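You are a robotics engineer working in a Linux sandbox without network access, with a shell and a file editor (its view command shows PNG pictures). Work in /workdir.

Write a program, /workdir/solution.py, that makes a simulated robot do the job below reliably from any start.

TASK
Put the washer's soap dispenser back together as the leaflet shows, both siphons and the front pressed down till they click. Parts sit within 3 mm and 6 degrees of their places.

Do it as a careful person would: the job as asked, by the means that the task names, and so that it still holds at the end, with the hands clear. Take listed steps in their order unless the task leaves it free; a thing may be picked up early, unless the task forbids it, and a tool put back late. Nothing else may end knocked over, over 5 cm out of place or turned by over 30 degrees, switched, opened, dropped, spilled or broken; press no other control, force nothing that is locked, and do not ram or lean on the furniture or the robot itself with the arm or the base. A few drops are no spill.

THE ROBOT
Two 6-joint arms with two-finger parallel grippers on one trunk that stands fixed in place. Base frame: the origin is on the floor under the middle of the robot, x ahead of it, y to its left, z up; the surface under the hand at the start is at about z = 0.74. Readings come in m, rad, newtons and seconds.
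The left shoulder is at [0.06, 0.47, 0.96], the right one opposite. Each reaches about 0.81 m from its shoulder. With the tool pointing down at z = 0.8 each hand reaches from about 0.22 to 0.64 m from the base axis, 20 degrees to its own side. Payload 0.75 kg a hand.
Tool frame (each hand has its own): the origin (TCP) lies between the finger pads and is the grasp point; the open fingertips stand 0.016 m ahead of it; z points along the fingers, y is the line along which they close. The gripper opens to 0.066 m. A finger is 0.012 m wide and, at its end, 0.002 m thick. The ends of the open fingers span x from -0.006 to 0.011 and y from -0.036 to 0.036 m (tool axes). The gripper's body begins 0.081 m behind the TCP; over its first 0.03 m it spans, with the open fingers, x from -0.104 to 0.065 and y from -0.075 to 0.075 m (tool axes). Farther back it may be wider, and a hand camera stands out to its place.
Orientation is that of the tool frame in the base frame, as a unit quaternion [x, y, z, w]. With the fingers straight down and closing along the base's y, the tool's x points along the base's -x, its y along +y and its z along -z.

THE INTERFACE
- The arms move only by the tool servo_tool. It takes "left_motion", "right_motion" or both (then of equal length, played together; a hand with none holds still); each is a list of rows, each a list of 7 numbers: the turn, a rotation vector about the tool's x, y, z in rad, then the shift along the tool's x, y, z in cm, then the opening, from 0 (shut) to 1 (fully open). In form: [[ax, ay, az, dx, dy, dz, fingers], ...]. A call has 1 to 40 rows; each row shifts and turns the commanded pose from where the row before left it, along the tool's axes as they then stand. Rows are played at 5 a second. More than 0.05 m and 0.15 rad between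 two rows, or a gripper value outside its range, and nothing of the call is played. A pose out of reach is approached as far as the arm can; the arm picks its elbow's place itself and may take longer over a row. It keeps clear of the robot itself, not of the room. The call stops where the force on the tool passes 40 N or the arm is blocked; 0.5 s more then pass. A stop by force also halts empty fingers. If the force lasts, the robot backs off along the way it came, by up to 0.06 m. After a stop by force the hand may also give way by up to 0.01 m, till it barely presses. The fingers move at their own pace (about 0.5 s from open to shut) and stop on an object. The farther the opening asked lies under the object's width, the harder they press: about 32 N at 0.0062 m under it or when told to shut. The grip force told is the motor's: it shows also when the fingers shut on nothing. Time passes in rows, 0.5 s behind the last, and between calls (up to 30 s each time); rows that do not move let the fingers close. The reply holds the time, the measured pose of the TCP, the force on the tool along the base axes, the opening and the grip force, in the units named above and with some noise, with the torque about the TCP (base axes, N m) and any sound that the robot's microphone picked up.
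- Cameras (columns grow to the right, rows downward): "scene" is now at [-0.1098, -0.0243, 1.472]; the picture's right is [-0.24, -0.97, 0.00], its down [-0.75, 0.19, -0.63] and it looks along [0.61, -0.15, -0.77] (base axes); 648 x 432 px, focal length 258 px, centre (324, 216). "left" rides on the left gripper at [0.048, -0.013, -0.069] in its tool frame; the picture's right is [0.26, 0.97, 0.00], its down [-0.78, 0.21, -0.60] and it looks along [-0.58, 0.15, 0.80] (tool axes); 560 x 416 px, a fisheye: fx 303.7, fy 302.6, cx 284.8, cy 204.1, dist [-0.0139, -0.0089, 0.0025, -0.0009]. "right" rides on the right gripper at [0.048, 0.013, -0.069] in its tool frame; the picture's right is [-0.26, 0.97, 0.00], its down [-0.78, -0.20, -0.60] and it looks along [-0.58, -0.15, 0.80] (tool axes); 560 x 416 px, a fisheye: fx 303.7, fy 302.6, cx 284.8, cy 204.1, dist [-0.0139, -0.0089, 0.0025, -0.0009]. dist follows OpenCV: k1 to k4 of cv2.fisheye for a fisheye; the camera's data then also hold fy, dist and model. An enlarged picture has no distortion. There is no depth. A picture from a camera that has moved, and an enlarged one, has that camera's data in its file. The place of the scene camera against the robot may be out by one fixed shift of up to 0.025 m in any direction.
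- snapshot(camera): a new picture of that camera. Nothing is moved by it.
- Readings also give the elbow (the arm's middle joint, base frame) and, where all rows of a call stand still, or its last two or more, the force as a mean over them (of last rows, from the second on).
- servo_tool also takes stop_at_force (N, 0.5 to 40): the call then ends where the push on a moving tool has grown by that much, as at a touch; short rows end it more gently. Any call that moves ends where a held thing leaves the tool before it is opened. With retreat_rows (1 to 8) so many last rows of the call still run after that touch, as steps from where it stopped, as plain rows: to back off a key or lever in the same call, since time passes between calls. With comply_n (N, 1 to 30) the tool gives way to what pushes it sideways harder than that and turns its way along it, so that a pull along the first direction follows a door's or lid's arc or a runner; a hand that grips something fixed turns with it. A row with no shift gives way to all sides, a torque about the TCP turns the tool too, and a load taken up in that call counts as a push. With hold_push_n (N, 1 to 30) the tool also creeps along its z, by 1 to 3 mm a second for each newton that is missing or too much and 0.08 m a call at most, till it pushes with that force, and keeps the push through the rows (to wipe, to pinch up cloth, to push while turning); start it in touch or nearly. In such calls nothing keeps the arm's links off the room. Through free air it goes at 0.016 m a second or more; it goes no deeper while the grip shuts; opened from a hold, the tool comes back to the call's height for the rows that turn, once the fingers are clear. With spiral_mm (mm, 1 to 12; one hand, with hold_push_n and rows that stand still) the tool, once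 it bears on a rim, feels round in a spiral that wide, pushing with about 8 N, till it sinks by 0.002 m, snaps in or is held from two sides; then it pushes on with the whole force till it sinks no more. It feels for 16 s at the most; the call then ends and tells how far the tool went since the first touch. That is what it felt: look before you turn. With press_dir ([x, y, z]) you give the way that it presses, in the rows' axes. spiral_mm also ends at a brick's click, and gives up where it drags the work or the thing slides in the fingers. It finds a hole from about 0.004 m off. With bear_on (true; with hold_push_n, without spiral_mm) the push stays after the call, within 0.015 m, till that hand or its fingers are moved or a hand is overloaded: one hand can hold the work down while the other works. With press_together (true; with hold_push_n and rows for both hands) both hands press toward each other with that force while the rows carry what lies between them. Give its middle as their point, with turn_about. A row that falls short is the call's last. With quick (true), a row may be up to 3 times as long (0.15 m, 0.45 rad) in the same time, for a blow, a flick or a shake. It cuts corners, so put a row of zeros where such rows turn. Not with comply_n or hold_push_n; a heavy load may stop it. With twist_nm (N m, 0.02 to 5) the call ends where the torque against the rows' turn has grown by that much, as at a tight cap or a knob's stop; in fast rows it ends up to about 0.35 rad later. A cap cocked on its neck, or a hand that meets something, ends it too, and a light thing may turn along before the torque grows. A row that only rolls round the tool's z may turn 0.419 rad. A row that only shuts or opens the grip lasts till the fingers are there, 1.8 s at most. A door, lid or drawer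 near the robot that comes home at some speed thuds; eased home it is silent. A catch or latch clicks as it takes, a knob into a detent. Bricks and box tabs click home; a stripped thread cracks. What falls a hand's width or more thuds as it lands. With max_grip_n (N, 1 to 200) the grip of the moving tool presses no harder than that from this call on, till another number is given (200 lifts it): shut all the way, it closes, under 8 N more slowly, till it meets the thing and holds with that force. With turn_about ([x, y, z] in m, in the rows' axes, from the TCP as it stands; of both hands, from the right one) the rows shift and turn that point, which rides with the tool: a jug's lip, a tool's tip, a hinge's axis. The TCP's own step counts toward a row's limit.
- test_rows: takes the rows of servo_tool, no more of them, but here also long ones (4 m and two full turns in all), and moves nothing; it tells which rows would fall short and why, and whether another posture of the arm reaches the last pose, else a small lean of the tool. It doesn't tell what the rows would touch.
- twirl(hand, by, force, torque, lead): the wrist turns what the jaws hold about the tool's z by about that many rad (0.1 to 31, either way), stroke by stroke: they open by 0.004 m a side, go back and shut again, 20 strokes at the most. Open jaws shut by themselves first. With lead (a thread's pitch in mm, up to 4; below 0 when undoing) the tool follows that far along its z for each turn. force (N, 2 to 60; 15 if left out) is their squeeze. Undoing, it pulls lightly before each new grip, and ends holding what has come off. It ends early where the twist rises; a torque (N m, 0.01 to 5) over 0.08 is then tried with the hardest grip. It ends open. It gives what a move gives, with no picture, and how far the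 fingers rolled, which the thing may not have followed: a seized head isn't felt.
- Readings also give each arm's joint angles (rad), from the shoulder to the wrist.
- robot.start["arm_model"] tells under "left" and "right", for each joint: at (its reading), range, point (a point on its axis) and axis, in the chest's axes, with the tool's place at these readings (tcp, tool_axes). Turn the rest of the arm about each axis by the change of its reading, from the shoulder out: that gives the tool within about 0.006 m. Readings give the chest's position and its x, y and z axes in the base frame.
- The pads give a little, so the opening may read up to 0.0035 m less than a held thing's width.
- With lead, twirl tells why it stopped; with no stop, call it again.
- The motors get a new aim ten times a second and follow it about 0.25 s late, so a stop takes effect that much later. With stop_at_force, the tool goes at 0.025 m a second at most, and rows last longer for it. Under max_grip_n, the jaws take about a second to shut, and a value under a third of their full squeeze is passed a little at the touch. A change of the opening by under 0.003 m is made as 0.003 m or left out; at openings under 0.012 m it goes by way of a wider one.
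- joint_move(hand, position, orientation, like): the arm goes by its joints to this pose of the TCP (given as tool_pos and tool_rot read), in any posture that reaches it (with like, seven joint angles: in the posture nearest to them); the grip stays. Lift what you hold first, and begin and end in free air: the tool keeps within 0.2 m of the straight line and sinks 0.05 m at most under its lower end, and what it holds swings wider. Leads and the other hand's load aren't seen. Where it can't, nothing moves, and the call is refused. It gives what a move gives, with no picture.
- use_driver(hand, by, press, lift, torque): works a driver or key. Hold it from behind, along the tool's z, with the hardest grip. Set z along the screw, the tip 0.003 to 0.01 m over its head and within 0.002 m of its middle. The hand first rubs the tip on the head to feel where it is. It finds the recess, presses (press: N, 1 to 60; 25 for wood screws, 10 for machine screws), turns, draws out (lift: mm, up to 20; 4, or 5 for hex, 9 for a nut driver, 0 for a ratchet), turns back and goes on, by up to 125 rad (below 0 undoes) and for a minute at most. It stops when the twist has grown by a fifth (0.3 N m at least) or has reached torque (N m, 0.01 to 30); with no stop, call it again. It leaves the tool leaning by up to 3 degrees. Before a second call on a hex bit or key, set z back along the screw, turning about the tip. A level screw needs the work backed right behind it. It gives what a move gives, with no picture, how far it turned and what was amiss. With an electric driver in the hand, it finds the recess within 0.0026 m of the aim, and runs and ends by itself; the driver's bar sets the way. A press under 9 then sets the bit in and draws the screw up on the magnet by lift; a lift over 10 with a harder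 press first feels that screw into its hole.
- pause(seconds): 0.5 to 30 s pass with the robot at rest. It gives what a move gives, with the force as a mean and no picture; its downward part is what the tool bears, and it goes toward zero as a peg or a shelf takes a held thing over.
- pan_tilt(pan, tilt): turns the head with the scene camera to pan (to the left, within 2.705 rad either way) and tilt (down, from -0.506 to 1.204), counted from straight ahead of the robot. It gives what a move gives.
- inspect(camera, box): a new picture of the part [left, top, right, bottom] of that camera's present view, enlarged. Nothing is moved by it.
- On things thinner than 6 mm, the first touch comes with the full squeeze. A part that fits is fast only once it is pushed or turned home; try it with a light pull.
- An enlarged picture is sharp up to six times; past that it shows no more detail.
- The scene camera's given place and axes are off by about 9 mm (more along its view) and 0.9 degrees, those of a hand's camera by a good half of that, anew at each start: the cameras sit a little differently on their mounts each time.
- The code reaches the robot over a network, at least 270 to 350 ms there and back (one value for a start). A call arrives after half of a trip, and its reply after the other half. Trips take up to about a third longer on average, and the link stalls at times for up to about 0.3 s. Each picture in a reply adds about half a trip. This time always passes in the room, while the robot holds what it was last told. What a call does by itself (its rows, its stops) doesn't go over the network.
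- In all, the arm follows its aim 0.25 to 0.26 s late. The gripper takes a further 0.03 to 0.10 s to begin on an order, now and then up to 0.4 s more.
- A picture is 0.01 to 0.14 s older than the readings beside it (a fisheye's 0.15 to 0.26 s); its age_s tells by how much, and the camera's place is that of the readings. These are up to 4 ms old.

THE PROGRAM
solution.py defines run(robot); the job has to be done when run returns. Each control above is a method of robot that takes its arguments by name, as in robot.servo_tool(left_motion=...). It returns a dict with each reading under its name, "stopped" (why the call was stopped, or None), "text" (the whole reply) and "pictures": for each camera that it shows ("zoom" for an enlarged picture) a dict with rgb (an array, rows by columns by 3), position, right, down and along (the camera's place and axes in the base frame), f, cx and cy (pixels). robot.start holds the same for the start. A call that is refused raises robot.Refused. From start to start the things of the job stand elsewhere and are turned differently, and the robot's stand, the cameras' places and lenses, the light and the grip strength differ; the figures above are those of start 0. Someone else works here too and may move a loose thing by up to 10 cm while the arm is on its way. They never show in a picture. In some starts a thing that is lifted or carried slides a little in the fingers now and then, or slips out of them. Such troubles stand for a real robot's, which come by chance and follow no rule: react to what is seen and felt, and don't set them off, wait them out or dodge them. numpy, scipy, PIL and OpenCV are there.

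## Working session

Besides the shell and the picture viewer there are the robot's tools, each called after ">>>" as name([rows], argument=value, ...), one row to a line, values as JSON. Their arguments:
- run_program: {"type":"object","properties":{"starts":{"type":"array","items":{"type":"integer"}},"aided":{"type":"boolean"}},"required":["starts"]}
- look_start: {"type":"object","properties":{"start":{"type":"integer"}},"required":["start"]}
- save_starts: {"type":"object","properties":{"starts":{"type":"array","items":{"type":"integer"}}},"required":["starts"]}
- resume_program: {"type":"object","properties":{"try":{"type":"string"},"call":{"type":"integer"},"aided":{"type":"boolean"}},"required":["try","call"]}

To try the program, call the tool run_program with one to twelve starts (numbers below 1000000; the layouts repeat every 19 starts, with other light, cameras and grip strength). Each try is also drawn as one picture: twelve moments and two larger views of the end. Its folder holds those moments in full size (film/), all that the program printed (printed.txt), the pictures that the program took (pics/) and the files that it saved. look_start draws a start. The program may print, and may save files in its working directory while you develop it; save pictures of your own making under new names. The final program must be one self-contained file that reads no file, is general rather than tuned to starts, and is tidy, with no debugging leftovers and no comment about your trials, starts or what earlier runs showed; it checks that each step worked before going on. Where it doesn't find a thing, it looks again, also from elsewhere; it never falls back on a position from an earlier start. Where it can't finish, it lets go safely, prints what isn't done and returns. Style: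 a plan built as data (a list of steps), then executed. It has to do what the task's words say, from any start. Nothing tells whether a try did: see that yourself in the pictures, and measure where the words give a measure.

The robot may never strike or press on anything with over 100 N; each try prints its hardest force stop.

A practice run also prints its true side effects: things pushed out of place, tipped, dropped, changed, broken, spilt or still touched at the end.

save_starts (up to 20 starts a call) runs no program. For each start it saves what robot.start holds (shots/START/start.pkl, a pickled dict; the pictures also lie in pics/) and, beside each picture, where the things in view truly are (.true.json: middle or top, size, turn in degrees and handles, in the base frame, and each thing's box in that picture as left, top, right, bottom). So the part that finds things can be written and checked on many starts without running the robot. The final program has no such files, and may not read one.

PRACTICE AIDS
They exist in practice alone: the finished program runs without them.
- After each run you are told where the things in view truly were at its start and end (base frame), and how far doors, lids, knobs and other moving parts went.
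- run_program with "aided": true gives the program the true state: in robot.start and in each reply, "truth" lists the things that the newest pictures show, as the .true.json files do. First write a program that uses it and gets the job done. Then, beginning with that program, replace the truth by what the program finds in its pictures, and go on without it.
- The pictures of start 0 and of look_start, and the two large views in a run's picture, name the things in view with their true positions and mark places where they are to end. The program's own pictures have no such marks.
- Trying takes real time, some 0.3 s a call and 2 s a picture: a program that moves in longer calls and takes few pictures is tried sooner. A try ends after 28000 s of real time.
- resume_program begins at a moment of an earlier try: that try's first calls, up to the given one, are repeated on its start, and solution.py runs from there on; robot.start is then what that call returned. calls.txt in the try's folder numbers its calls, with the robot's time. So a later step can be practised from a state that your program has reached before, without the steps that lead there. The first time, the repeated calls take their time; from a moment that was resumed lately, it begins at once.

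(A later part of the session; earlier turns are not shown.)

```bash
cd /workdir/dev; cat p5*.py dbg.py x_collect.py
```

```text
# ---------------------------------------------------------------- cameras and arms

TIPS = np.array([3.5, 0, 16]) * MM      # the middle between the fingertips, in the tool's frame
PADS = np.array([3.5, 0, 9]) * MM


class Trouble(Exception):
    """A step did not work; lost names the thing that has to be looked for."""

    def __init__(self, text, lost=None):
        super().__init__(text)
        self.lost = lost


def enlarge(robot, name, camera, points, widest=np.inf):
    """An enlarged picture of the points from the camera at that pose, at most widest (rad) to each side."""
    lens, seen = robot.start["pictures"][name], apply(inv(camera), points)
    size = np.array(lens["rgb"].shape[1::-1])
    if lens.get("model") == "fisheye":
        off_axis = unit(seen[:, :2]) * np.arctan2(np.hypot(*seen[:, :2].T), seen[:, 2])[:, None]
        aspect = np.ones(2)
    else:
        off_axis, aspect = seen[:, :2] / seen[:, 2:], size / size[1]
    pixels = np.clip(lens["f"] * off_axis + [lens["cx"], lens["cy"]], 0, size)
    half = np.clip((np.ptp(pixels, axis=0) / 2 / aspect).max(), size[1] / 12, min(widest * lens["f"], size[1] / 2)) * aspect
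    middle = np.clip((pixels.min(0) + pixels.max(0)) / 2, half, size - half)
    return robot.inspect(camera=name, box=np.r_[middle - half, middle + half].astype(int).tolist())["pictures"]["zoom"]


def straighten(picture):
    """A whole fisheye picture, redrawn without its distortion."""
    f, cx, cy = 340, 430, 340
    x, y = np.meshgrid((np.arange(2 * cx) + .5 - cx) / f, (np.arange(2 * cy) + .5 - cy) / f)
    angle = np.arctan(np.hypot(x, y))
    scale = angle * np.polyval([*picture["dist"][::-1], 1], angle ** 2) / np.hypot(x, y)
    u, v = picture["cx"] - .5 + picture["f"] * scale * x, picture["cy"] - .5 + picture["fy"] * scale * y
    rgb = cv2.remap(picture["rgb"], u.astype(np.float32), v.astype(np.float32), cv2.INTER_CUBIC, borderMode=cv2.BORDER_REPLICATE)
    inside = (u > 0) & (v > 0) & (u < picture["rgb"].shape[1] - 1) & (v < picture["rgb"].shape[0] - 1)
    return {**picture, "rgb": np.maximum(rgb, 1) * inside[..., None], "f": f, "cx": cx, "cy": cy}


class Head:
    """The scene camera, turned to the table."""

    def __init__(self, robot):
        self.robot, self.shift = robot, np.zeros(3)
        robot.pan_tilt(pan=-.1, tilt=.95)
        self.camera = camera_pose(robot.snapshot(camera="scene")["pictures"]["scene"])

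    def look(self, points):
        view = View(enlarge(self.robot, "scene", nudge(self.camera, self.shift), points))
        view.camera = nudge(view.camera, self.shift)
        return view


class Arm:
    """Moves one soft arm to true poses, and looks through its hand's camera."""

    BAND = np.array([2.5, 9.5, 7, 1.6, 1.2, 4.2]) * 1e-3        # rad that a joint stays behind, by its friction
    STIFFNESS = np.array([43, 265, 227, 10, 37, 10.])           # N m / rad
    FULL_WIDTH = 0.066
    LEAST_BEND = 0.34                                           # rad at the elbow and the wrist
    NEAREST = 0.21                                              # m from the base axis; nearer, the hand meets the trunk

    def __init__(self, robot, side):
        start = robot.start
        self.robot, self.side = robot, side
        self.chain = Chain(start["arm_model"][side], pose(start["chest position"], rotvec(np.transpose(start["chest axes"]))))
        self.clicked = False
        self._note(start)
        self._forget_lead()
        self.opening = min(1., self.width / self.FULL_WIDTH)
        self.bias = np.zeros(6)
        self.sureness = 0.
        self.eye = self.mount = inv(self.read) @ camera_pose(start["pictures"][side])

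    @property
    def tool(self):
        """The true pose of the tool, as far as it is known."""
        return nudge(self.read, self.bias)

    @property
    def goal_pose(self):
        """The true pose that the tool was last sent to."""
        return nudge(self.chain.forward(self.goal)[0], self.bias)

    def _note(self, reply):
        self.width, self.force = reply[self.side + "_width"], np.array(reply[self.side + "_contact_force"])
        self.q = np.array(reply[self.side + "_joint angles"])[self.chain.used]
        self._refine(pose(reply[self.side + "_tool_pos"], Rotation.from_quat(reply[self.side + "_tool_rot"]).as_rotvec()))

    def _refine(self, read):
        """Correct the joint angles by the finer reading of the tool's pose."""
        T, J = self.chain.forward(self.q)
        weighted = J.T * np.repeat([10, .25], 3)
        self.q = self.q + np.linalg.solve(weighted @ J + np.eye(6), weighted @ gap(T, read))
        self.read = self.chain.forward(self.q)[0]

    def _forget_lead(self):
        self.aim, self.goal, self.sag, self.way = self.read, self.q, np.zeros(6), np.zeros(6)

    def joints(self, T, near):
        """The joint angles near the given ones for a true pose, or None where it is out of reach."""
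        q = self.chain.inverse(nudge(T, -self.bias), near)
        return q if q is not None and self._margin(q) > 0 else None

    def _margin(self, q):
        low, high = self.chain.limits.T
        return min(min(q[2], q[4]) - self.LEAST_BEND, 2 * min((q - low).min(), (high - q).min()) - .06)

    def room(self, T):
        """How far (rad) the joints stay from their limits at a true pose; below 0 where it is out of reach."""
        bearing = np.arctan2(*(T[:3, 3] - self.chain.shoulder)[1::-1])
        q = self.chain.inverse(nudge(T, -self.bias), np.array([bearing, .2, 1.4, 0, 1.5, wrap(bearing - yaw_of(T @ DOWN))]))
        return -1 if q is None or np.hypot(*T[:2, 3]) < self.NEAREST else self._margin(wrap(q))

    def path(self, goal, speed=.12, q=None):
        """Joint angles row by row along an eased straight line, turning whichever way the wrist allows; or None."""
        first = self.q if q is None else q
        start = nudge(self.chain.forward(first)[0], self.bias)
        swing, shift = yaw_of(goal @ inv(start)), goal[:3, 3] - start[:3, 3]
        for yaw in (swing, swing - 2 * np.pi * np.sign(swing)):
            lean = rotvec(flat(0, 0, 0, -yaw) @ goal @ inv(start))
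            count = int(7.5 * max(np.linalg.norm(shift), (abs(yaw) + np.linalg.norm(lean)) / 4) / speed) + 2
            rows = [first]
            for t in np.arange(1, count + 1) / count:
                s = t * t * (3 - 2 * t)
                T = nudge(nudge(start, np.r_[s * shift, s * lean]), np.r_[0, 0, 0, 0, 0, s * yaw])
                rows.append(self.joints(T, rows[-1]))
                if rows[-1] is None:
                    break
            else:
                return rows
        return None

    def _play(self, poses):
        """Command the tool through the poses, one a row or more, and let it come to rest."""
        rows = []
        for goal in poses:
            d = gap(self.aim, goal)
            parts = int(max(np.linalg.norm(d[:3]) / .045, np.linalg.norm(d[3:]) / .14)) + 1
            for _ in range(parts):
                shift, turn = d.reshape(2, 3) @ self.aim[:3, :3] / parts
                rows.append([*turn, *(100 * shift), self.opening])
                self.aim = nudge(self.aim, d / parts)
        rows += [[0] * 6 + [self.opening]] * 2
        for at in range(0, len(rows), 40):
            reply = self.robot.servo_tool(**{self.side + "_motion": np.array(rows[at:at + 40]).tolist()})
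            self._note(reply)
            self.clicked |= any(sound in reply["text"].lower() for sound in ("click", "snap"))
            if reply["stopped"]:
                self._forget_lead()
                raise Trouble("the %s hand was stopped: %s" % (self.side, reply["stopped"]))

    def _route(self, goal, speed, q=None):
        rows = self.path(goal, speed, q)
        if rows is None:
            raise Trouble("the %s hand cannot reach there" % self.side)
        return rows

    def _led(self, q):
        """The command that leads each joint by its sag and its friction; the shoulder's grows with the reach."""
        reach = np.hypot(*(self.chain.forward(q)[0][:3, 3] - self.chain.shoulder)[:2])
        return self.chain.forward(q + self.sag + self.way * self.BAND * [1, reach / .38, 1, 1, 1, 1])[0]

    def _follow(self, *legs):
        """Go through lists of joint angles."""
        poses = []
        for rows in legs:
            for before, q in zip(rows, rows[1:]):
                self.way = np.where(np.abs(q - before) * (len(rows) - 1) > .2 * self.BAND, np.sign(q - before), self.way)
                poses.append(self._led(q))
        self.goal = legs[-1][-1]
        self._play(poses)

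    def move(self, goal, speed=.12):
        """Go to a true pose in a straight line."""
        self._follow(self._route(goal, speed))

    def settle(self, goal, within=MM, point=(0, 0, 0)):
        """Come down to a pose, each joint always from the same side so that its friction repeats, and correct
        until the point (tool frame) is that near the vertical through its goal."""
        sag, high = self.sag, False
        for attempt in range(5):
            there = self._route(lifted(goal, 10 * MM), .12)
            down = self._route(goal, .03, there[-1])
            back = down[0] - np.where(down[-1] - down[0] < -.2 * self.BAND, -1, 1) * (self.BAND / 2 + 3e-3)
            self._follow(there, [down[0], back, back], [back, down[0]], down)
            miss, turn = apply(goal, point) - apply(self.tool, point), np.linalg.norm(gap(self.tool, goal)[3:])
            if miss[2] < (-5 if high else -12) * MM:
                self.sag = sag
                raise Trouble("something is under the %s hand" % self.side)
            high = miss[2] < -5 * MM
            learnt = (self.goal - self.q) * np.clip(np.linalg.norm(miss) / (3 * MM) + turn / DEG, .4, 1)
            self.sag, self.goal = self.sag + learnt, self.goal - learnt
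            if np.hypot(*miss[:2]) < within * (1 + attempt / 8) and abs(miss[2]) < max(1.5 * MM, within) and turn < .5 * DEG + 4 * within:
                return

    def shift(self, by, speed=.02):
        """Go on from the last goal without turning. Returns how far the hand stays short of the new one."""
        goal = nudge(self.goal_pose, np.asarray(by))
        self._follow(self._route(goal, speed, self.goal))
        return goal[:3, 3] - self.tool[:3, 3]

    def _bear(self, newtons, q, trim=0):
        """Lead the joints from the angles q by the torques that push the pads straight down with that force."""
        T, J = self.chain.forward(q)
        give = newtons * J.T @ np.r_[0, 0, -1, np.cross(T[:3, :3] @ PADS, [0, 0, -1])] / self.STIFFNESS
        self.way, self.goal = np.clip(give / self.BAND, -1, 1), q
        d = gap(self.aim, self._led(q + give + trim))
        count = int(np.linalg.norm(d[:3]) / (3 * MM)) + 1
        self._play([nudge(self.aim, d * (k + 1) / count) for k in range(count)])

    def press(self, most, deepest):
        """Push down harder and harder, keeping the hand from turning, until it clicks, the force is most (N)
        or the hand has sunk by deepest (m); then let up."""
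        start, q, trim = self.read, self.q, np.zeros(6)
        for newtons in np.arange(4, most + 1, 2):
            last = self.clicked
            self._bear(newtons, q, trim)
            sunk = start[2, 3] - self.read[2, 3]
            q = q + np.linalg.solve(self.chain.forward(q)[1], gap(self.chain.forward(q)[0], lifted(start, -sunk)))
            trim[3:] += .8 * (q - self.q)[3:]
            if last or sunk > deepest or self.force[2] > 35:
                break
        self._bear(0, self.q)

    def grip(self, width):
        self.opening = min(1., width / self.FULL_WIDTH)
        self._play([self.aim] * 2)

    def look(self, points=None):
        """A picture of the points, or of all that the camera sees, with the fingers marked as hidden."""
        if points is None:
            view = View(straighten(self.robot.snapshot(camera=self.side)["pictures"][self.side]))
        else:
            view = View(enlarge(self.robot, self.side, self.tool @ self.eye, points, .6))
        self._refine(view.camera @ inv(self.mount))
        view.camera = self.tool @ self.eye
        for hull in Fingers(self.width).hulls(1.2 * MM):
            view.cover(apply(inv(self.eye), hull))
        return view

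    def level(self, seen, yaw=None):
        """Learn how the hand truly leans from the seen pose of a thing that stands upright. Returns that pose put right."""
        before = self.tool
        self.bias = self.bias + np.r_[0, 0, 0, rotvec(flat(0, 0, 0, yaw_of(seen) if yaw is None else yaw) @ inv(seen))]
        return self.tool @ inv(before) @ seen

    def find_fingers(self):
        """Measure where the camera sits against the fingertips."""
        fingers = Fingers(self.width)
        tips = np.vstack([fingers.ring(side, z, 22 * MM) for side in (1, -1) for z in (16 * MM, 0)])
        view = View(enlarge(self.robot, self.side, self.eye, tips, .62))
        guesses = [inv(self.eye) @ pose((0, 0, z)) for z in np.arange(-16, 17, 4) * MM]
        fits = [view.fit(fingers, T, spread(5 * MM, .3 * DEG), blurs=(4, 3, 2, 1.2)) for T in view.search(fingers, guesses, 22 * MM, keep=12)]
        best = max(fits, key=lambda fit: fit.merit)
        if best.quality > max(.55, self.sureness):
            self.eye, self.sureness = inv(best.T), best.quality


# ================================================================ development hooks
import pickle as _pk, time as _time, traceback as _tb
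np.set_printoptions(precision=1, suppress=True, linewidth=200)
_LOG = open("log.txt", "w"); _S = dict(n=0, depth=0, t=0, view=None, items=[], job=None, tag="")
_NAME = {id(s): n for n, s in SHAPES.items()}
def _log(*a): print("%3d %5.0f" % (_S["n"], _S["t"]), "  " * _S["depth"] + " ".join(str(x) for x in a), file=_LOG, flush=True)
def _f(d): return "%s mm %s deg" % (d[:3] * 1e3, d[3:] / DEG)
def _p(T): return "(%.1f %.1f %.1f) yaw %.1f tilt %.1f" % (*(T[:3, 3] * 1e3), yaw_of(T) / DEG, tilt_of(T) / DEG)
def _flush():
    v = _S["view"]
    if v is None: return
    im = v.rgb[:, :, ::-1]; im = np.ascontiguousarray(np.clip(im * 235 / np.percentile(im, 99), 0, 255).astype("u1"))
    txt = ["%d %s" % (v._n, v._tag)]
    for shape, T, others, q in _S["items"]:
        _, px, _, sg = v.edges(shape, T, others)
        for p in px: cv2.circle(im, tuple(np.rint(p * 16).astype(int)), 13, (0, 0, 255) if _NAME.get(id(shape)) == "tray" else (255, 0, 255), -1, cv2.LINE_AA, 4)
        txt.append("%s %.2f" % (_NAME.get(id(shape), "")[:6], q))
    for c, w in (((0, 0, 0), 3), ((255, 255, 255), 1)): cv2.putText(im, " ".join(txt), (5, 18), 0, .55, c, w)
    cv2.imwrite("v%03d.jpg" % v._n, im, [cv2.IMWRITE_JPEG_QUALITY, 85])
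    with open("views.pkl", "ab") as f: _pk.dump((cv2.imencode(".png", v.rgb.astype("u1"))[1], v.f, v.centre, v._n, v._tag, v.camera, np.packbits(v.hidden), v._calls, [(_NAME.get(id(s)), T, [(_NAME[id(a)], b) for a, b in o], q) for s, T, o, q in _S["items"]]), f)
    _S["view"] = None
_vi = View.__init__
def _init(self, p):
    _flush(); _vi(self, p); self._n, self._tag, self._calls, self._in = _S["n"], _S["tag"], [], 0; _S["view"], _S["items"] = self, []
View.__init__ = _init
_find, _fit = View.find, View.fit
def _findw(self, shape, guess, *a, **k):
    self._in += 1; t = _time.process_time(); F = _find(self, shape, guess, *a, **k); self._in -= 1
    back = inv(self.camera); self._calls.append((_NAME[id(shape)], guess, a[:4], {**k, **{o: [(_NAME[id(s)], T) for s, T in (a[i] if len(a) > i else k.get(o, ()))] for i, o in ((4, "others"), (5, "riders"))}}))
    if _S.get("quiet"): return F
    others = a[4] if len(a) > 4 else k.get("others", ())
    if self is _S["view"]: _S["items"].append((shape, back @ F.T, [(s, back @ T) for s, T in others], F.quality))
    _log("find", _NAME[id(shape)], "q%.2f m%.1f" % (F.quality, F.merit), _p(F.T), "d", _f(gap(guess, F.T)), "%.1fs" % (_time.process_time() - t)); return F
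def _fitw(self, shape, start, belief, others=(), **k):
    F = _fit(self, shape, start, belief, others, **k)
    if not self._in and id(shape) in _NAME:
        _S["fits"].append((shape, F.T, others, F.quality))
    return F
View.find = _findw
View.fit = lambda self, shape, start, belief, others=(), blurs=(3, 2, 1.2, 1.2), riders=(): _fitw(self, shape, start, belief, others, blurs=blurs, riders=riders)
def _wrap(cls, name, after):
    f = getattr(cls, name)
    def g(self, *a, **k):
        n = _S["n"]; r = f(self, *a, **k); _log(name, after(self, a, k, r, _S["n"] - n)); return r
    setattr(cls, name, g)
_wrap(Arm, "move", lambda s, a, k, r, n: "%s bend %.2f miss %s" % (_p(a[0] @ DOWN), s.q[2], _f(gap(a[0], s.tool))))
_wrap(Arm, "settle", lambda s, a, k, r, n: "x%d bend %.2f miss %s" % (n, s.q[2], _f(gap(a[0], s.tool))))
_wrap(Arm, "shift", lambda s, a, k, r, n: "%s short %s F %s" % (np.array(a[0]) * 1e3, r * 1e3, s.force))
_wrap(Arm, "press", lambda s, a, k, r, n: "clicked %s after %d" % (s.clicked, n))
_wrap(Arm, "_bear", lambda s, a, k, r, n: "%.0f N: %s F %s clicks %d w %.1f" % (a[0], _p(s.tool @ DOWN), s.force, s.clicked, s.width * 1e3))
_wrap(Arm, "grip", lambda s, a, k, r, n: "%.1f -> %.1f" % (a[0] * 1e3, s.width * 1e3))
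_wrap(Arm, "find_fingers", lambda s, a, k, r, n: "%.2f %s" % (s.sureness, s.eye[:3, 3] * 1e3))
_wrap(Arm, "level", lambda s, a, k, r, n: "bias %s" % (s.bias[3:] / DEG))
_fo = Arm._follow
def _follow(self, *legs):
    _fo(self, *legs)
    with open("joints.pkl", "ab") as f: _pk.dump((_S["n"], self.side, len(legs), [np.array(l) for l in legs], self.q, self.sag, self.way, self.force), f)
Arm._follow = _follow
_S["fits"] = []; _sl = Job.see_load
def _see_load(self, view):
    _S["fits"].clear(); before = self.held
    try: _sl(self, view)
    finally:
        fs = _S["fits"]; it = max(fs, key=lambda it: it[3] + .08 * (it is fs[0])); _S["items"].append(it)
        _log("fit", self.load, "q%.2f first %.2f" % (it[3], fs[0][3]), "d", _f(gap(before, self.held)))
Job.see_load = _see_load
_scan = Job.scan
def _scanw(self, view, name, *a, **k):
    _S["quiet"] = True; t = _time.process_time()
    try: R = _scan(self, view, name, *a, **k)
    finally: _S["quiet"] = False
    for F in R[:3] if isinstance(R, list) else [R]: _log("find", name, "q%.2f m%.2f" % (F.quality, F.merit), _p(F.T), "scan %.1fs" % (_time.process_time() - t))
    F = R[0] if isinstance(R, list) else R
    if view is _S["view"]: _S["items"].append((SHAPES[name], inv(view.camera) @ F.T, [], F.quality))
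    return R
Job.scan = _scanw
def _rel(job, name):
    T = inv(job.where["tray"] @ PARTS[name].seat) @ job.grip.arm.tool @ job.held
    if T[0, 0] < 0: T = T @ flat(0, 0, 0, np.pi)
    return "off seat " + _f(gap(np.eye(4), T)) + " pads " + _f(gap(np.eye(4), inv(job.held) @ pose(PADS)))[:20]
_wrap(Job, "see_both", lambda s, a, k, r, n: _rel(s, s.load))
_wrap(Job, "off_seat", lambda s, a, k, r, n: "%s %s" % (a[0], _f(r)))
_wrap(Job, "line_up", lambda s, a, k, r, n: "%d calls" % n)
_wrap(Job, "choose", lambda s, a, k, r, n: r and "%s tab %s thick %.1f hold %s tool %s" % (r.arm.side, r.by_tab, r.thick * 1e3, r.hold[:3, 3] * 1e3, _p(s.where[a[0]] @ r.hold @ DOWN)))
_wrap(Job, "hand_over", lambda s, a, k, r, n: "done")
def _step(name):
    f = getattr(Job, name)
    def g(self, *a, **k):
        _S["job"] = self; _S["tag"] = " ".join([name, *[x for x in a if isinstance(x, str)]]); _log("==", _S["tag"])
        if _S["depth"] == 0:
            with open("state%03d.pkl" % _S["n"], "wb") as o: _pk.dump((name, [x if isinstance(x, str) else (str(x), x.lost) for x in a], _state(self), _S.get("step")), o)
            if name != "recover": _S["step"] = (name, *a)
        _S["depth"] += 1
        try: return f(self, *a, **k)
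        except Trouble as e: _log("!! TROUBLE", e); raise
        finally: _S["depth"] -= 1
    setattr(Job, name, g)
def _state(job):
    plain = lambda o: {k: v for k, v in vars(o).items() if k not in ("robot", "chain")}
    return {k: plain(v) if isinstance(v, (Arm, Head)) else (v.arm.side, *v[1:]) if isinstance(v, Grip) else v for k, v in vars(job).items()}
for _n in {s[0] for s in PLAN} - {"clear_away"} | {"recover"}: _step(_n)
class _Robot:
    def __init__(self, r): self._r, self.start, self.Refused = r, r.start, r.Refused
    def __getattr__(self, name):
        def call(**k):
            r = getattr(self._r, name)(**k); _S["n"] += 1; _S["t"] = r.get("time", _S["t"])
            extra = [l for l in r["text"].splitlines() if not l.startswith(("time", "left_", "right_", "chest", "head", "left joints", "right joints", "stops so far"))]
            if name == "servo_tool" and extra: _log("   >", " | ".join(extra)[:260])
            return r
        return call
_run = run
def run(robot):
    try:
        if _RESUME:
            import base64, zlib
            start, n, (name, a, state, step) = _pk.loads(zlib.decompress(base64.b64decode(_RESUME)))
            r = _Robot(robot); r.start = start; _S["n"] = n
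            with open("start.pkl", "wb") as o: _pk.dump(start, o)
            for side in ("left", "right", "scene"): start["pictures"][side]["rgb"] = np.zeros(start["pictures"][side]["rgb"], "u1")
            def init(job, robot):
                job.left, job.right, job.head = Arm(r, "left"), Arm(r, "right"), object.__new__(Head); job.head.robot = r
                for k, v in state.items():
                    if k in ("left", "right", "head"): vars(getattr(job, k)).update(v)
                    elif k == "grip" and v: job.grip = Grip(getattr(job, v[0]), *v[1:])
                    else: setattr(job, k, v)
                if name == "recover": _S["step"] = step; job.recover(Trouble(*a[0]))
            Job.__init__ = init
            del PLAN[:PLAN.index(step if name == "recover" else (name, *a))]
            _run(r)
        else:
            with open("start.pkl", "wb") as o: _pk.dump({**{k: v for k, v in robot.start.items() if k != "truth"}, "pictures": {k: {**v, "rgb": v["rgb"].shape} for k, v in robot.start["pictures"].items()}}, o)
            _run(_Robot(robot))
    except Exception: _log(_tb.format_exc()); print(_tb.format_exc()[-600:])
    finally: _flush()
_TRUE = {"insert": "prewash insert", "divider": "soap divider", "front": "dispenser front"}
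def _collect(self, name):
    rng = np.random.default_rng(int(abs(self.where["tray"][1, 3]) * 1e7) + len(name))
    self.clear_away()
    try:
        self.search(name); self.fetch(name)
        arm = self.grip.arm
        goal = self.over(arm, self.where["tray"] @ self.seat_for(name, arm, inv(self.held))[1] @ inv(self.held))
        d = gap(arm.tool, goal) * rng.uniform(.1, 1.0)
        arm.move(nudge(arm.tool, d))
        try: arm.move(nudge(arm.tool, np.r_[0, 0, .01, rng.uniform(-.4, .4, 2), 0]))
        except Trouble: pass
        arm.grip(.04); self.load = None
    except Trouble as e:
        _log("skip", e); self.load = None; return
    self.clear_away()
    truth = self.left.robot.snapshot(camera="scene")["truth"]
    truth = truth["things"] if isinstance(truth, dict) else truth
    it = [t for t in truth if t["name"] == _TRUE.get(name, name)]
    if not it: return print(name, "gone")
    c = np.array(it[0]["centre"]); print(name, c, it[0]["yaw"], it[0]["tilt"])
    _S["tag"] = "data " + name
    self.head.look(box_round(c[:2] + rng.uniform(-.04, .04, 2), .13 + SHAPES[name].bounds[1, [0, 0]] / 2)); n0 = _S["n"]
    for arm, yaw in itertools.product((self.right, self.left), (0, -.8, .8)):
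        T = flat(*c[:2], .90, yaw) @ DOWN @ pose((-.005, 0, 0))
        if arm.room(T) > .1:
            arm.grip(.066); arm.move(T); arm.look(); break
    with open("data.pkl", "ab") as f: _pk.dump((name, it[0], n0, _S["n"], self.where, self.head.shift), f)
Job.put_in = _collect
```

```bash
cd /workdir/dev; sed -n 1,340p p7*.py
```

```text
class Part:
    """How a part is held and where it belongs. Lengths in mm, angles in degrees."""

    def __init__(self, seat, tab, thick, tips, lean, way, within, spots, clicks=False, turns=(0, 180), edge_on=False):
        self.seat = pose(np.array(seat) * MM)               # in the tray's frame
        self.tab = flat(tab[0] * MM, 0, 0, tab[1] * DEG)    # the fingers close along its y
        self.thick, self.tips = thick * MM, tips * MM       # what lies between the pads, and the height of the fingertips
        self.lean = lean * DEG                              # the best lean of the hand
        self.way = np.array(way) * MM                       # the way in, counted from the seat; it begins in free air
        self.within = within * MM                           # how exactly it has to begin
        self.clicks, self.turns = clicks, np.array(turns) * DEG
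        self.edge_on = edge_on                              # the holding hand sees too little of it, so the other one watches
        # Where else to take it once it has toppled: a point, the axis that the fingers close along, what lies between them.
        self.spots = [(pose(np.array(point) * MM, ACROSS[axis]), span * MM) for point, axis, span in spots]

    def gap(self, A, B):
        """The gap between two poses of the part, whichever way round it is."""
        return min((gap(A @ flat(0, 0, 0, turn), B) for turn in self.turns), key=lambda miss: np.linalg.norm(miss[3:]))


def straight(*heights):
    return [(0, 0, z) for z in heights]


ACROSS = {"x": (0, 0, np.pi / 2), "y": (0, 0, 0), "z": (np.pi / 2, 0, 0)}
BY_THE_BODY = ([((x, 0, z), "y", 45) for x in (-28, 0, 28) for z in (9, 20)]
               + [((x, y, 20), "z", 40) for x in (-30, 30) for y in (-19, 19)] + [((x, 0, 20), "z", 40) for x in (-38, 38)])
BY_THE_STEM = [((0, 0, z), axis, 14) for z in (9, 17) for axis in "xy"]
BY_THE_EDGES = [((0, 0, z), "y", 58) for z in (12, 22)] + [((0, y, 16), "x", 3.2) for y in (-21, 0, 21)]
BY_A_HOOK = [((-12, y, 45), "y", 26.4) for y in (-43.1, 43.1)]

# The front goes down outside the wall, comes up against it, and feels from side to side for its hooks to drop in.
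HOOK_ON = [(4, 0, 53), (4, 0, 39), (-2, 0, 27), (-2.5, 0, 18), (-3, 2.5, 17.5), (-3.5, -2.5, 17), (-3.5, 0, 16), (-3.5, 0, 8), (-3.5, 0, 0)]

PARTS = {
    "insert": Part((-76.75, 31, 4.2), (0, 90), 6, 41, -20, straight(49, 37, 25, 12, 0), 1.3, BY_THE_BODY),
    "bleach siphon": Part((5, 31, 7), (0, 0), 6, 39, -15, straight(32.5, 22, 11, 0), .9, BY_THE_STEM, clicks=True),
    "softener siphon": Part((78, 31, 7), (0, 0), 6, 39, -15, straight(32.5, 22, 11, 0), .9, BY_THE_STEM, clicks=True),
    "divider": Part((-20, -27.5, 4.2), (0, 0), 27.6, 46.5, -15, straight(49, 37, 25, 12, 0), 1.1, BY_THE_EDGES),
    "front": Part((130.3, 0, 0), (4, 90), 18, 59, 0, HOOK_ON, 1.3, BY_A_HOOK, clicks=True, turns=(0,), edge_on=True),
}


# ---------------------------------------------------------------- the job

TABLE = 0.74
CLEAR = TABLE + .108                # a height that is clear of everything on the table
GAPE = 18 * MM                      # how much wider than a thing the fingers open to take it
FEEL = [(0, 0), (1.5, 0), (0, 1.5), (-1.5, 0), (0, -1.5), (3, 0), (0, 3), (-3, 0), (0, -3), (3, 0), (0, 0)]     # mm
PARK = {"left": flat(.42, .33, 1.02, 0) @ DOWN, "right": flat(.42, -.38, 1.02, 0) @ DOWN}
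MEETING = (.38, -.02, .97)          # where one hand passes a part to the other
UP = np.array([0, 0, 1.])
SOMEWHAT_LIKE = (1.2, .5)           # the least likeness of a coloured part, and of a white one

# A way to take a thing: the tool's pose and the direction that it comes from, both in the thing's frame.
Grip = collections.namedtuple("Grip", "arm hold up thick by_tab")


def pinch(height, yaw=0.0, lean=0.0):
    """The tool's pose with its pads round the z axis and its fingertips down to that height."""
    tips = (-7 * MM * np.sin(lean), 0, height + 4.8 * MM * abs(np.sin(lean)))
    return flat(0, 0, 0, yaw) @ pose(tips) @ DOWN @ pose(turn=(0, lean, 0)) @ pose(-TIPS)


def opening(thick):
    return min(thick + GAPE, Arm.FULL_WIDTH)


def box_round(middle, reach):
    """The corners of a flat box on the table."""
    return np.array([(middle[0] + x, middle[1] + y, TABLE + z) for x in (-reach[0], reach[0]) for y in (-reach[1], reach[1]) for z in (0, .06)])


def lying(name):
    """Turns that topple a part, spread over the ways in which it can lie."""
    if name == "front":
        return [pose(turn=(0, side * np.pi / 2, 0)) for side in (1, -1)]
    return [pose(turn=(0, tilt, 0)) @ flat(0, 0, 0, yaw) for tilt in np.array([25, 47, 67, 90, 115, 143, 170]) * DEG
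            for yaw in np.linspace(0, np.pi, 2 * int(3.6 * np.sin(tilt) + .5), endpoint=False)]


def best(options):
    return max(options, key=lambda option: option[0], default=(None, None))[1]


class Job:
    """What is known of the table, and the steps of the plan."""

    def __init__(self, robot):
        self.left, self.right, self.head = Arm(robot, "left"), Arm(robot, "right"), Head(robot)
        self.where = {}     # the pose of each thing, as last seen
        self.board = None   # and of the draining board
        self.seated = []    # the parts that are in the tray
        self.load = None    # the part in a hand
        self.grip = None    # how it was taken
        self.held = None    # its pose in the tool's frame
        self.picked = None  # its pose where it was picked up

    def other_arm(self, arm):
        return self.left if arm is self.right else self.right

    def carries(self, arm):
        return bool(self.load) and arm is self.grip.arm

    def loose(self):
        return [name for name in PARTS if name not in self.seated + [self.load]]

    # ---- looking

    def others(self, name):
        """The things that may hide the named one or be in the way."""
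        return [(SHAPES[other], T) for other, T in self.where.items() if other not in [name] + self.seated * (name == "tray")]

    def riders(self, name):
        return [(SHAPES[part], PARTS[part].seat) for part in self.seated if name == "tray"]

    def found(self, name, T):
        self.where[name] = T
        if name == "tray":
            self.where.update({part: T @ PARTS[part].seat for part in self.seated})

    def upright(self, view, name, middle, reach):
        """The best fit of a thing that stands within reach of a spot, turned any way."""
        shape = SHAPES[name]
        if name == "tray":
            return view.find(shape, flat(*middle, TABLE, 0), reach, np.pi, rise=.03, tip=DEG, riders=self.riders(name), tries=6)
        return max((view.find(shape, flat(*middle, TABLE + 4 * MM, yaw), reach, np.pi / 2, 5 * MM, (4 if name == "insert" else 1) * DEG,
                              [(SHAPES["tray"], self.where["tray"])], tries=6)
                    for yaw in (np.pi / 2, -np.pi / 2)[:3 - len(PARTS[name].turns)]), key=lambda fit: fit.merit)

    def refit(self, view, name, T, swing=6 * DEG, tip=3 * DEG, reach=25 * MM, tries=4):
        return view.find(SHAPES[name], T, reach, swing, 14 * MM, tip, [(SHAPES["tray"], self.where["tray"])], tries=tries, any_pose=True)

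    def scan(self, view, name, middle, reach):
        """The likeliest few ways in which a part stands or lies within reach of a spot."""
        shape, pixels = SHAPES[name], [None]
        fits = [self.refit(view, name, self.upright(view, name, middle, reach).T)]
        if shape.colour in LEAST_TINT:
            pixels = [pixel for pixel in view.patches(shape.colour)[1] if np.abs(view.spot(pixel, TABLE)[:2] - middle).max() < reach + .05][:2]
        for pixel, turn in itertools.product(pixels, lying(name)):
            height = TABLE + 6 * MM - shape.bottom(turn @ pose(-shape.middle))
            spot, near = ((*middle, height), reach) if pixel is None else (view.spot(pixel, height), 20 * MM)
            fits.append(self.refit(view, name, pose(spot) @ turn @ pose(-shape.middle), np.pi, 10 * DEG, near, 6 if pixel is None else 2))
        kept = []
        for fit in sorted(fits, key=lambda fit: -fit.merit):
            if all(np.linalg.norm(PARTS[name].gap(other.T, fit.T) / np.repeat([.04, 12 * DEG], 3)) > 1 for other in kept):
                kept.append(fit)
        return kept[:5]

    def cover_others(self, view, name):
        """Leave out of a picture the other parts of the same colour."""
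        for other, T in self.where.items():
            if other != name and SHAPES[other].colour == SHAPES[name].colour != "white":
                view.cover(apply(inv(view.camera) @ T, SHAPES[other].corners), 2)
        return view

    def look_down(self, spot, height):
        """A picture of a spot from above, by a free hand; None if none gets there."""
        options = []
        for arm, yaw, lean in itertools.product((self.right, self.left), np.arange(-3, 4) * 30 * DEG, (0, 20 * DEG, 40 * DEG)):
            T = flat(*spot, TABLE, yaw) @ DOWN @ pose(turn=(0, -lean, 0)) @ pose((-height / 8, 0, -height / np.cos(lean / 2)))
            if not self.carries(arm) and arm.room(T) > 0:
                options.append((min(arm.room(T), .3) - .5 * lean - .1 * abs(yaw) + .1 * (arm is self.right), (arm, T)))
        if options:
            arm, T = best(options)
            arm.grip(Arm.FULL_WIDTH)
            arm.move(T)
            view = arm.look()
            self.park(arm)
            return view

    def views(self, name):
        """Pictures to look for a thing in, each with the middle and the reach of what it covers."""
        if name in self.where:
            spot = self.where[name][:2, 3]
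            yield self.head.look(box_round(spot, .15 + SHAPES[name].bounds[1, [0, 0]] / 2)), spot, .15
        for spot in ((.42, -.3), (.42, 0), (.42, .3)):
            yield self.head.look(box_round(spot, (.24, .24))), spot, .22
        for spot in itertools.product((.28, .48), (-.35, -.1, .15)):
            yield self.look_down(spot, .22), spot, .14

    def search(self, name):
        """Look for a thing from one place after another. How a part lies is told from two pictures together."""
        shape = SHAPES[name]
        for first, spot, reach in self.views(name):
            if first and name == "tray":
                fit = self.upright(first, name, spot, reach)
                if fit.quality > .5:
                    return self.found(name, fit.T)
            elif first:
                fits = self.scan(self.cover_others(first, name), name, spot, reach)
                if fits[0].merit > SOMEWHAT_LIKE[shape.colour == "white"]:
                    spot = apply(fits[0].T, shape.middle)[:2]
                    second = self.cover_others(self.look_down(spot, .11 + 1.3 * shape.bounds[1, 1]) or first, name)
                    pairs = [[self.refit(view, name, fit.T) for view in (first, second)] for fit in fits + self.scan(second, name, spot, .06)]
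                    a, b = max(pairs, key=lambda pair: pair[0].merit + pair[1].merit - np.linalg.norm(gap(pair[0].T, pair[1].T)[3:]))
                    if b.quality > .45 and b.merit > SOMEWHAT_LIKE[shape.colour == "white"]:
                        return self.found(name, b.T)
        raise Trouble("the %s is not in sight" % name, name)

    def survey(self):
        """Find everything with the scene camera."""
        fit = self.upright(self.head.look(box_round((.41, .12), (.19, .24))), "tray", (.42, .14), .13)
        self.found("tray", fit.T) if fit.quality > .55 else self.search("tray")
        tray = self.where["tray"]
        self.head.shift[2] += TABLE - tray[2, 3]
        self.found("tray", flat(*tray[:2, 3], TABLE, yaw_of(tray)))
        view = self.head.look(box_round((.4, -.27), (.18, .29)))
        self.board = view.find(SHAPES["board"], flat(.4, -.27, TABLE, -np.pi / 2), .12, .4, tip=DEG).T
        for name in PARTS:
            fit = self.upright(view, name, (.4, -.13 if name == "insert" else -.3), .2)
            self.found(name, fit.T) if fit.quality > .5 else self.search(name)
            view.cover(apply(inv(view.camera) @ self.where[name], SHAPES[name].corners), 2)

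    def align_head(self, offset):
        """A hand has found a part that far from where the scene camera put it: the same goes for the others."""
        if np.linalg.norm(offset) < 40 * MM:
            self.head.shift, self.board = self.head.shift + offset, nudge(self.board, offset)
            self.where.update({name: nudge(self.where[name], offset) for name in self.loose()})

    def find_near(self, view, name, reach, tip=None):
        """Find a thing in a hand's picture within reach of where it was last seen, unless it shows better farther off."""
        shape, guess, beside = SHAPES[name], self.where[name], (self.others(name), self.riders(name))
        fit = view.find(shape, guess, reach, min(8 * DEG, 4 * reach), min(reach / 2, 12 * MM), tip or min(4 * DEG, 2.6 * reach),
                        *beside, tries=8 if reach > 20 * MM else 4)
        if fit.quality < .55:
            far = view.find(shape, guess, .1, 30 * DEG, 8 * MM, 2 * DEG, *beside)
            fit = far if far.merit > 1.25 * fit.merit else fit
        if fit.quality < (.3 if name == "tray" else .4) or np.abs(gap(guess, fit.T)[:3]).max() > 1.3 * reach + 10 * MM:
            raise Trouble("the %s is not where it was" % name, name)
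        return fit.T

    def see(self, arm, name, reach, tip=None):
        """Take a picture of a thing with a hand's camera and find it there."""
        points = apply(self.where[name], [c + d * reach for c in SHAPES[name].corners for d in (-1, 1)])
        return self.find_near(arm.look(None if name == "tray" else points), name, reach, tip)

    # ---- moving

    def over(self, arm, T):
        """The pose raised until the fingers and what they hold are clear of everything."""
        lowest = min(apply(T, TIPS)[2], SHAPES[self.load].bottom(T @ self.held) if self.carries(arm) else np.inf)
        return lifted(T, max(0, CLEAR - lowest))

    def rise(self, arm):
        goal = self.over(arm, arm.tool)
        if goal[2, 3] > arm.tool[2, 3] + 5 * MM:
            arm.move(goal, .06)

    def before(self, name, grip, spare):
        """The tool's pose for a grip, drawn back until the fingertips are that far from the thing."""
        depth = (SHAPES[name].corners @ grip.up).max() - apply(grip.hold, TIPS) @ grip.up
        return self.where[name] @ pose(grip.up * (depth + spare)) @ grip.hold

    def take(self, name, grip):
        """Come up to a thing, led by the hand's camera, and shut the fingers on it. Returns its pose in the hand."""
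        arm, side = grip.arm, grip.arm.side
        arm.grip(opening(grip.thick))
        try:
            for _ in range(4):
                arm.settle(self.before(name, grip, 5 * MM), .8 * MM, PADS)
                self.found(name, self.see(arm, name, 10 * MM))
                up, to_go = self.where[name][:3, :3] @ grip.up, gap(arm.tool, self.where[name] @ grip.hold)[:3]
                if np.linalg.norm(np.cross(to_go, up)) < 1.5 * MM:
                    break
            arm.shift(up * (to_go @ up))
        except Trouble as trouble:
            raise Trouble(str(trouble), name)
        self.found(name, self.see(arm, name, 5 * MM))
        if np.linalg.norm(gap(arm.tool, self.where[name] @ grip.hold)[:3]) > 6 * MM:
            raise Trouble("the %s hand has not got round the %s" % (side, name))
        held = inv(arm.tool) @ self.where[name]
        arm.grip(0)
        if abs(arm.width - grip.thick) > 2.2 * MM + .06 * grip.thick:
            raise Trouble("the %s hand has missed the %s" % (side, name), name)
        return held

    def let_go(self, arm):
        arm.grip(arm.width + 15 * MM)
        if self.carries(arm):
            self.load = None
        self.rise(arm)

    def park(self, arm):
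        """Move a hand out of the way, opening it first unless it carries a part."""
        if arm.opening == 0 and not self.carries(arm):
            self.let_go(arm)
        self.rise(arm)
        if np.linalg.norm(gap(arm.tool, PARK[arm.side])[:3]) > .03:
            arm.move(PARK[arm.side])

    def clear_away(self):
        for arm in sorted((self.left, self.right), key=self.carries):
            self.park(arm)

    def get_ready(self):
        """Park the hands and find the fingers in their cameras, if need be against another background."""
        self.clear_away()
        for arm in (self.left, self.right):
            arm.find_fingers()
            for back in (.13, .18):
                if arm.sureness < .72:
                    arm.move(nudge(PARK[arm.side], np.array([-back, 0, -back / 2])))
                    arm.find_fingers()
            if not arm.sureness:
                raise Trouble("the %s hand's fingers are not seen" % arm.side)
        self.clear_away()

    def recover(self, trouble):
        """Back off after a trouble, and find again what has gone."""
        lost = [trouble.lost]
        if self.load:
            arm, name = self.grip.arm, self.load
            arm.grip(0)
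            if arm.clicked and PARTS[name].clicks:
                self.load = None
                self.seated.append(name)
            elif arm.width < 2 * MM:
                self.where[name], self.load, lost = arm.tool @ self.held, None, lost + [name]
        self.clear_away()
        for name in ["tray"] + self.loose():
            if name in lost:
                self.search(name)

    # ---- the tray

    def bring_tray(self):
        """Take the tray by its middle wall and set it beside the board, front end first."""
        self.clear_away()
        arm, tray = self.right if self.carries(self.left) else self.left, self.where["tray"]
        loose = [(SHAPES[name], self.where[name]) for name in self.loose()]
        edge = max(apply(T, shape.corners)[:, 1].max() for shape, T in loose + [(SHAPES["board"], self.board)])
        spin, goal = (.35, edge + .16), flat(.372, max(.02, edge + .076), TABLE, np.pi)
        holds = [pose((8 * MM, 3.5 * MM, 0)) @ pinch((43.5 if self.seated else 32) * MM, yaw) for yaw in (0, np.pi)]
        stops = [flat(*spin, TABLE, yaw) for yaw in (yaw_of(tray), np.pi) if abs(wrap(yaw_of(tray) - np.pi)) > 5 * DEG] + [goal]
        hold = max(holds, key=lambda hold: min(.5, *(arm.room(T @ hold) for T in [tray] + stops)) - .05 * abs(wrap(yaw_of(goal @ hold @ DOWN) + .8)))
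        arm.move(self.over(arm, tray @ hold))
        self.found("tray", arm.level(self.see(arm, "tray", 45 * MM), yaw_of(tray)))
```

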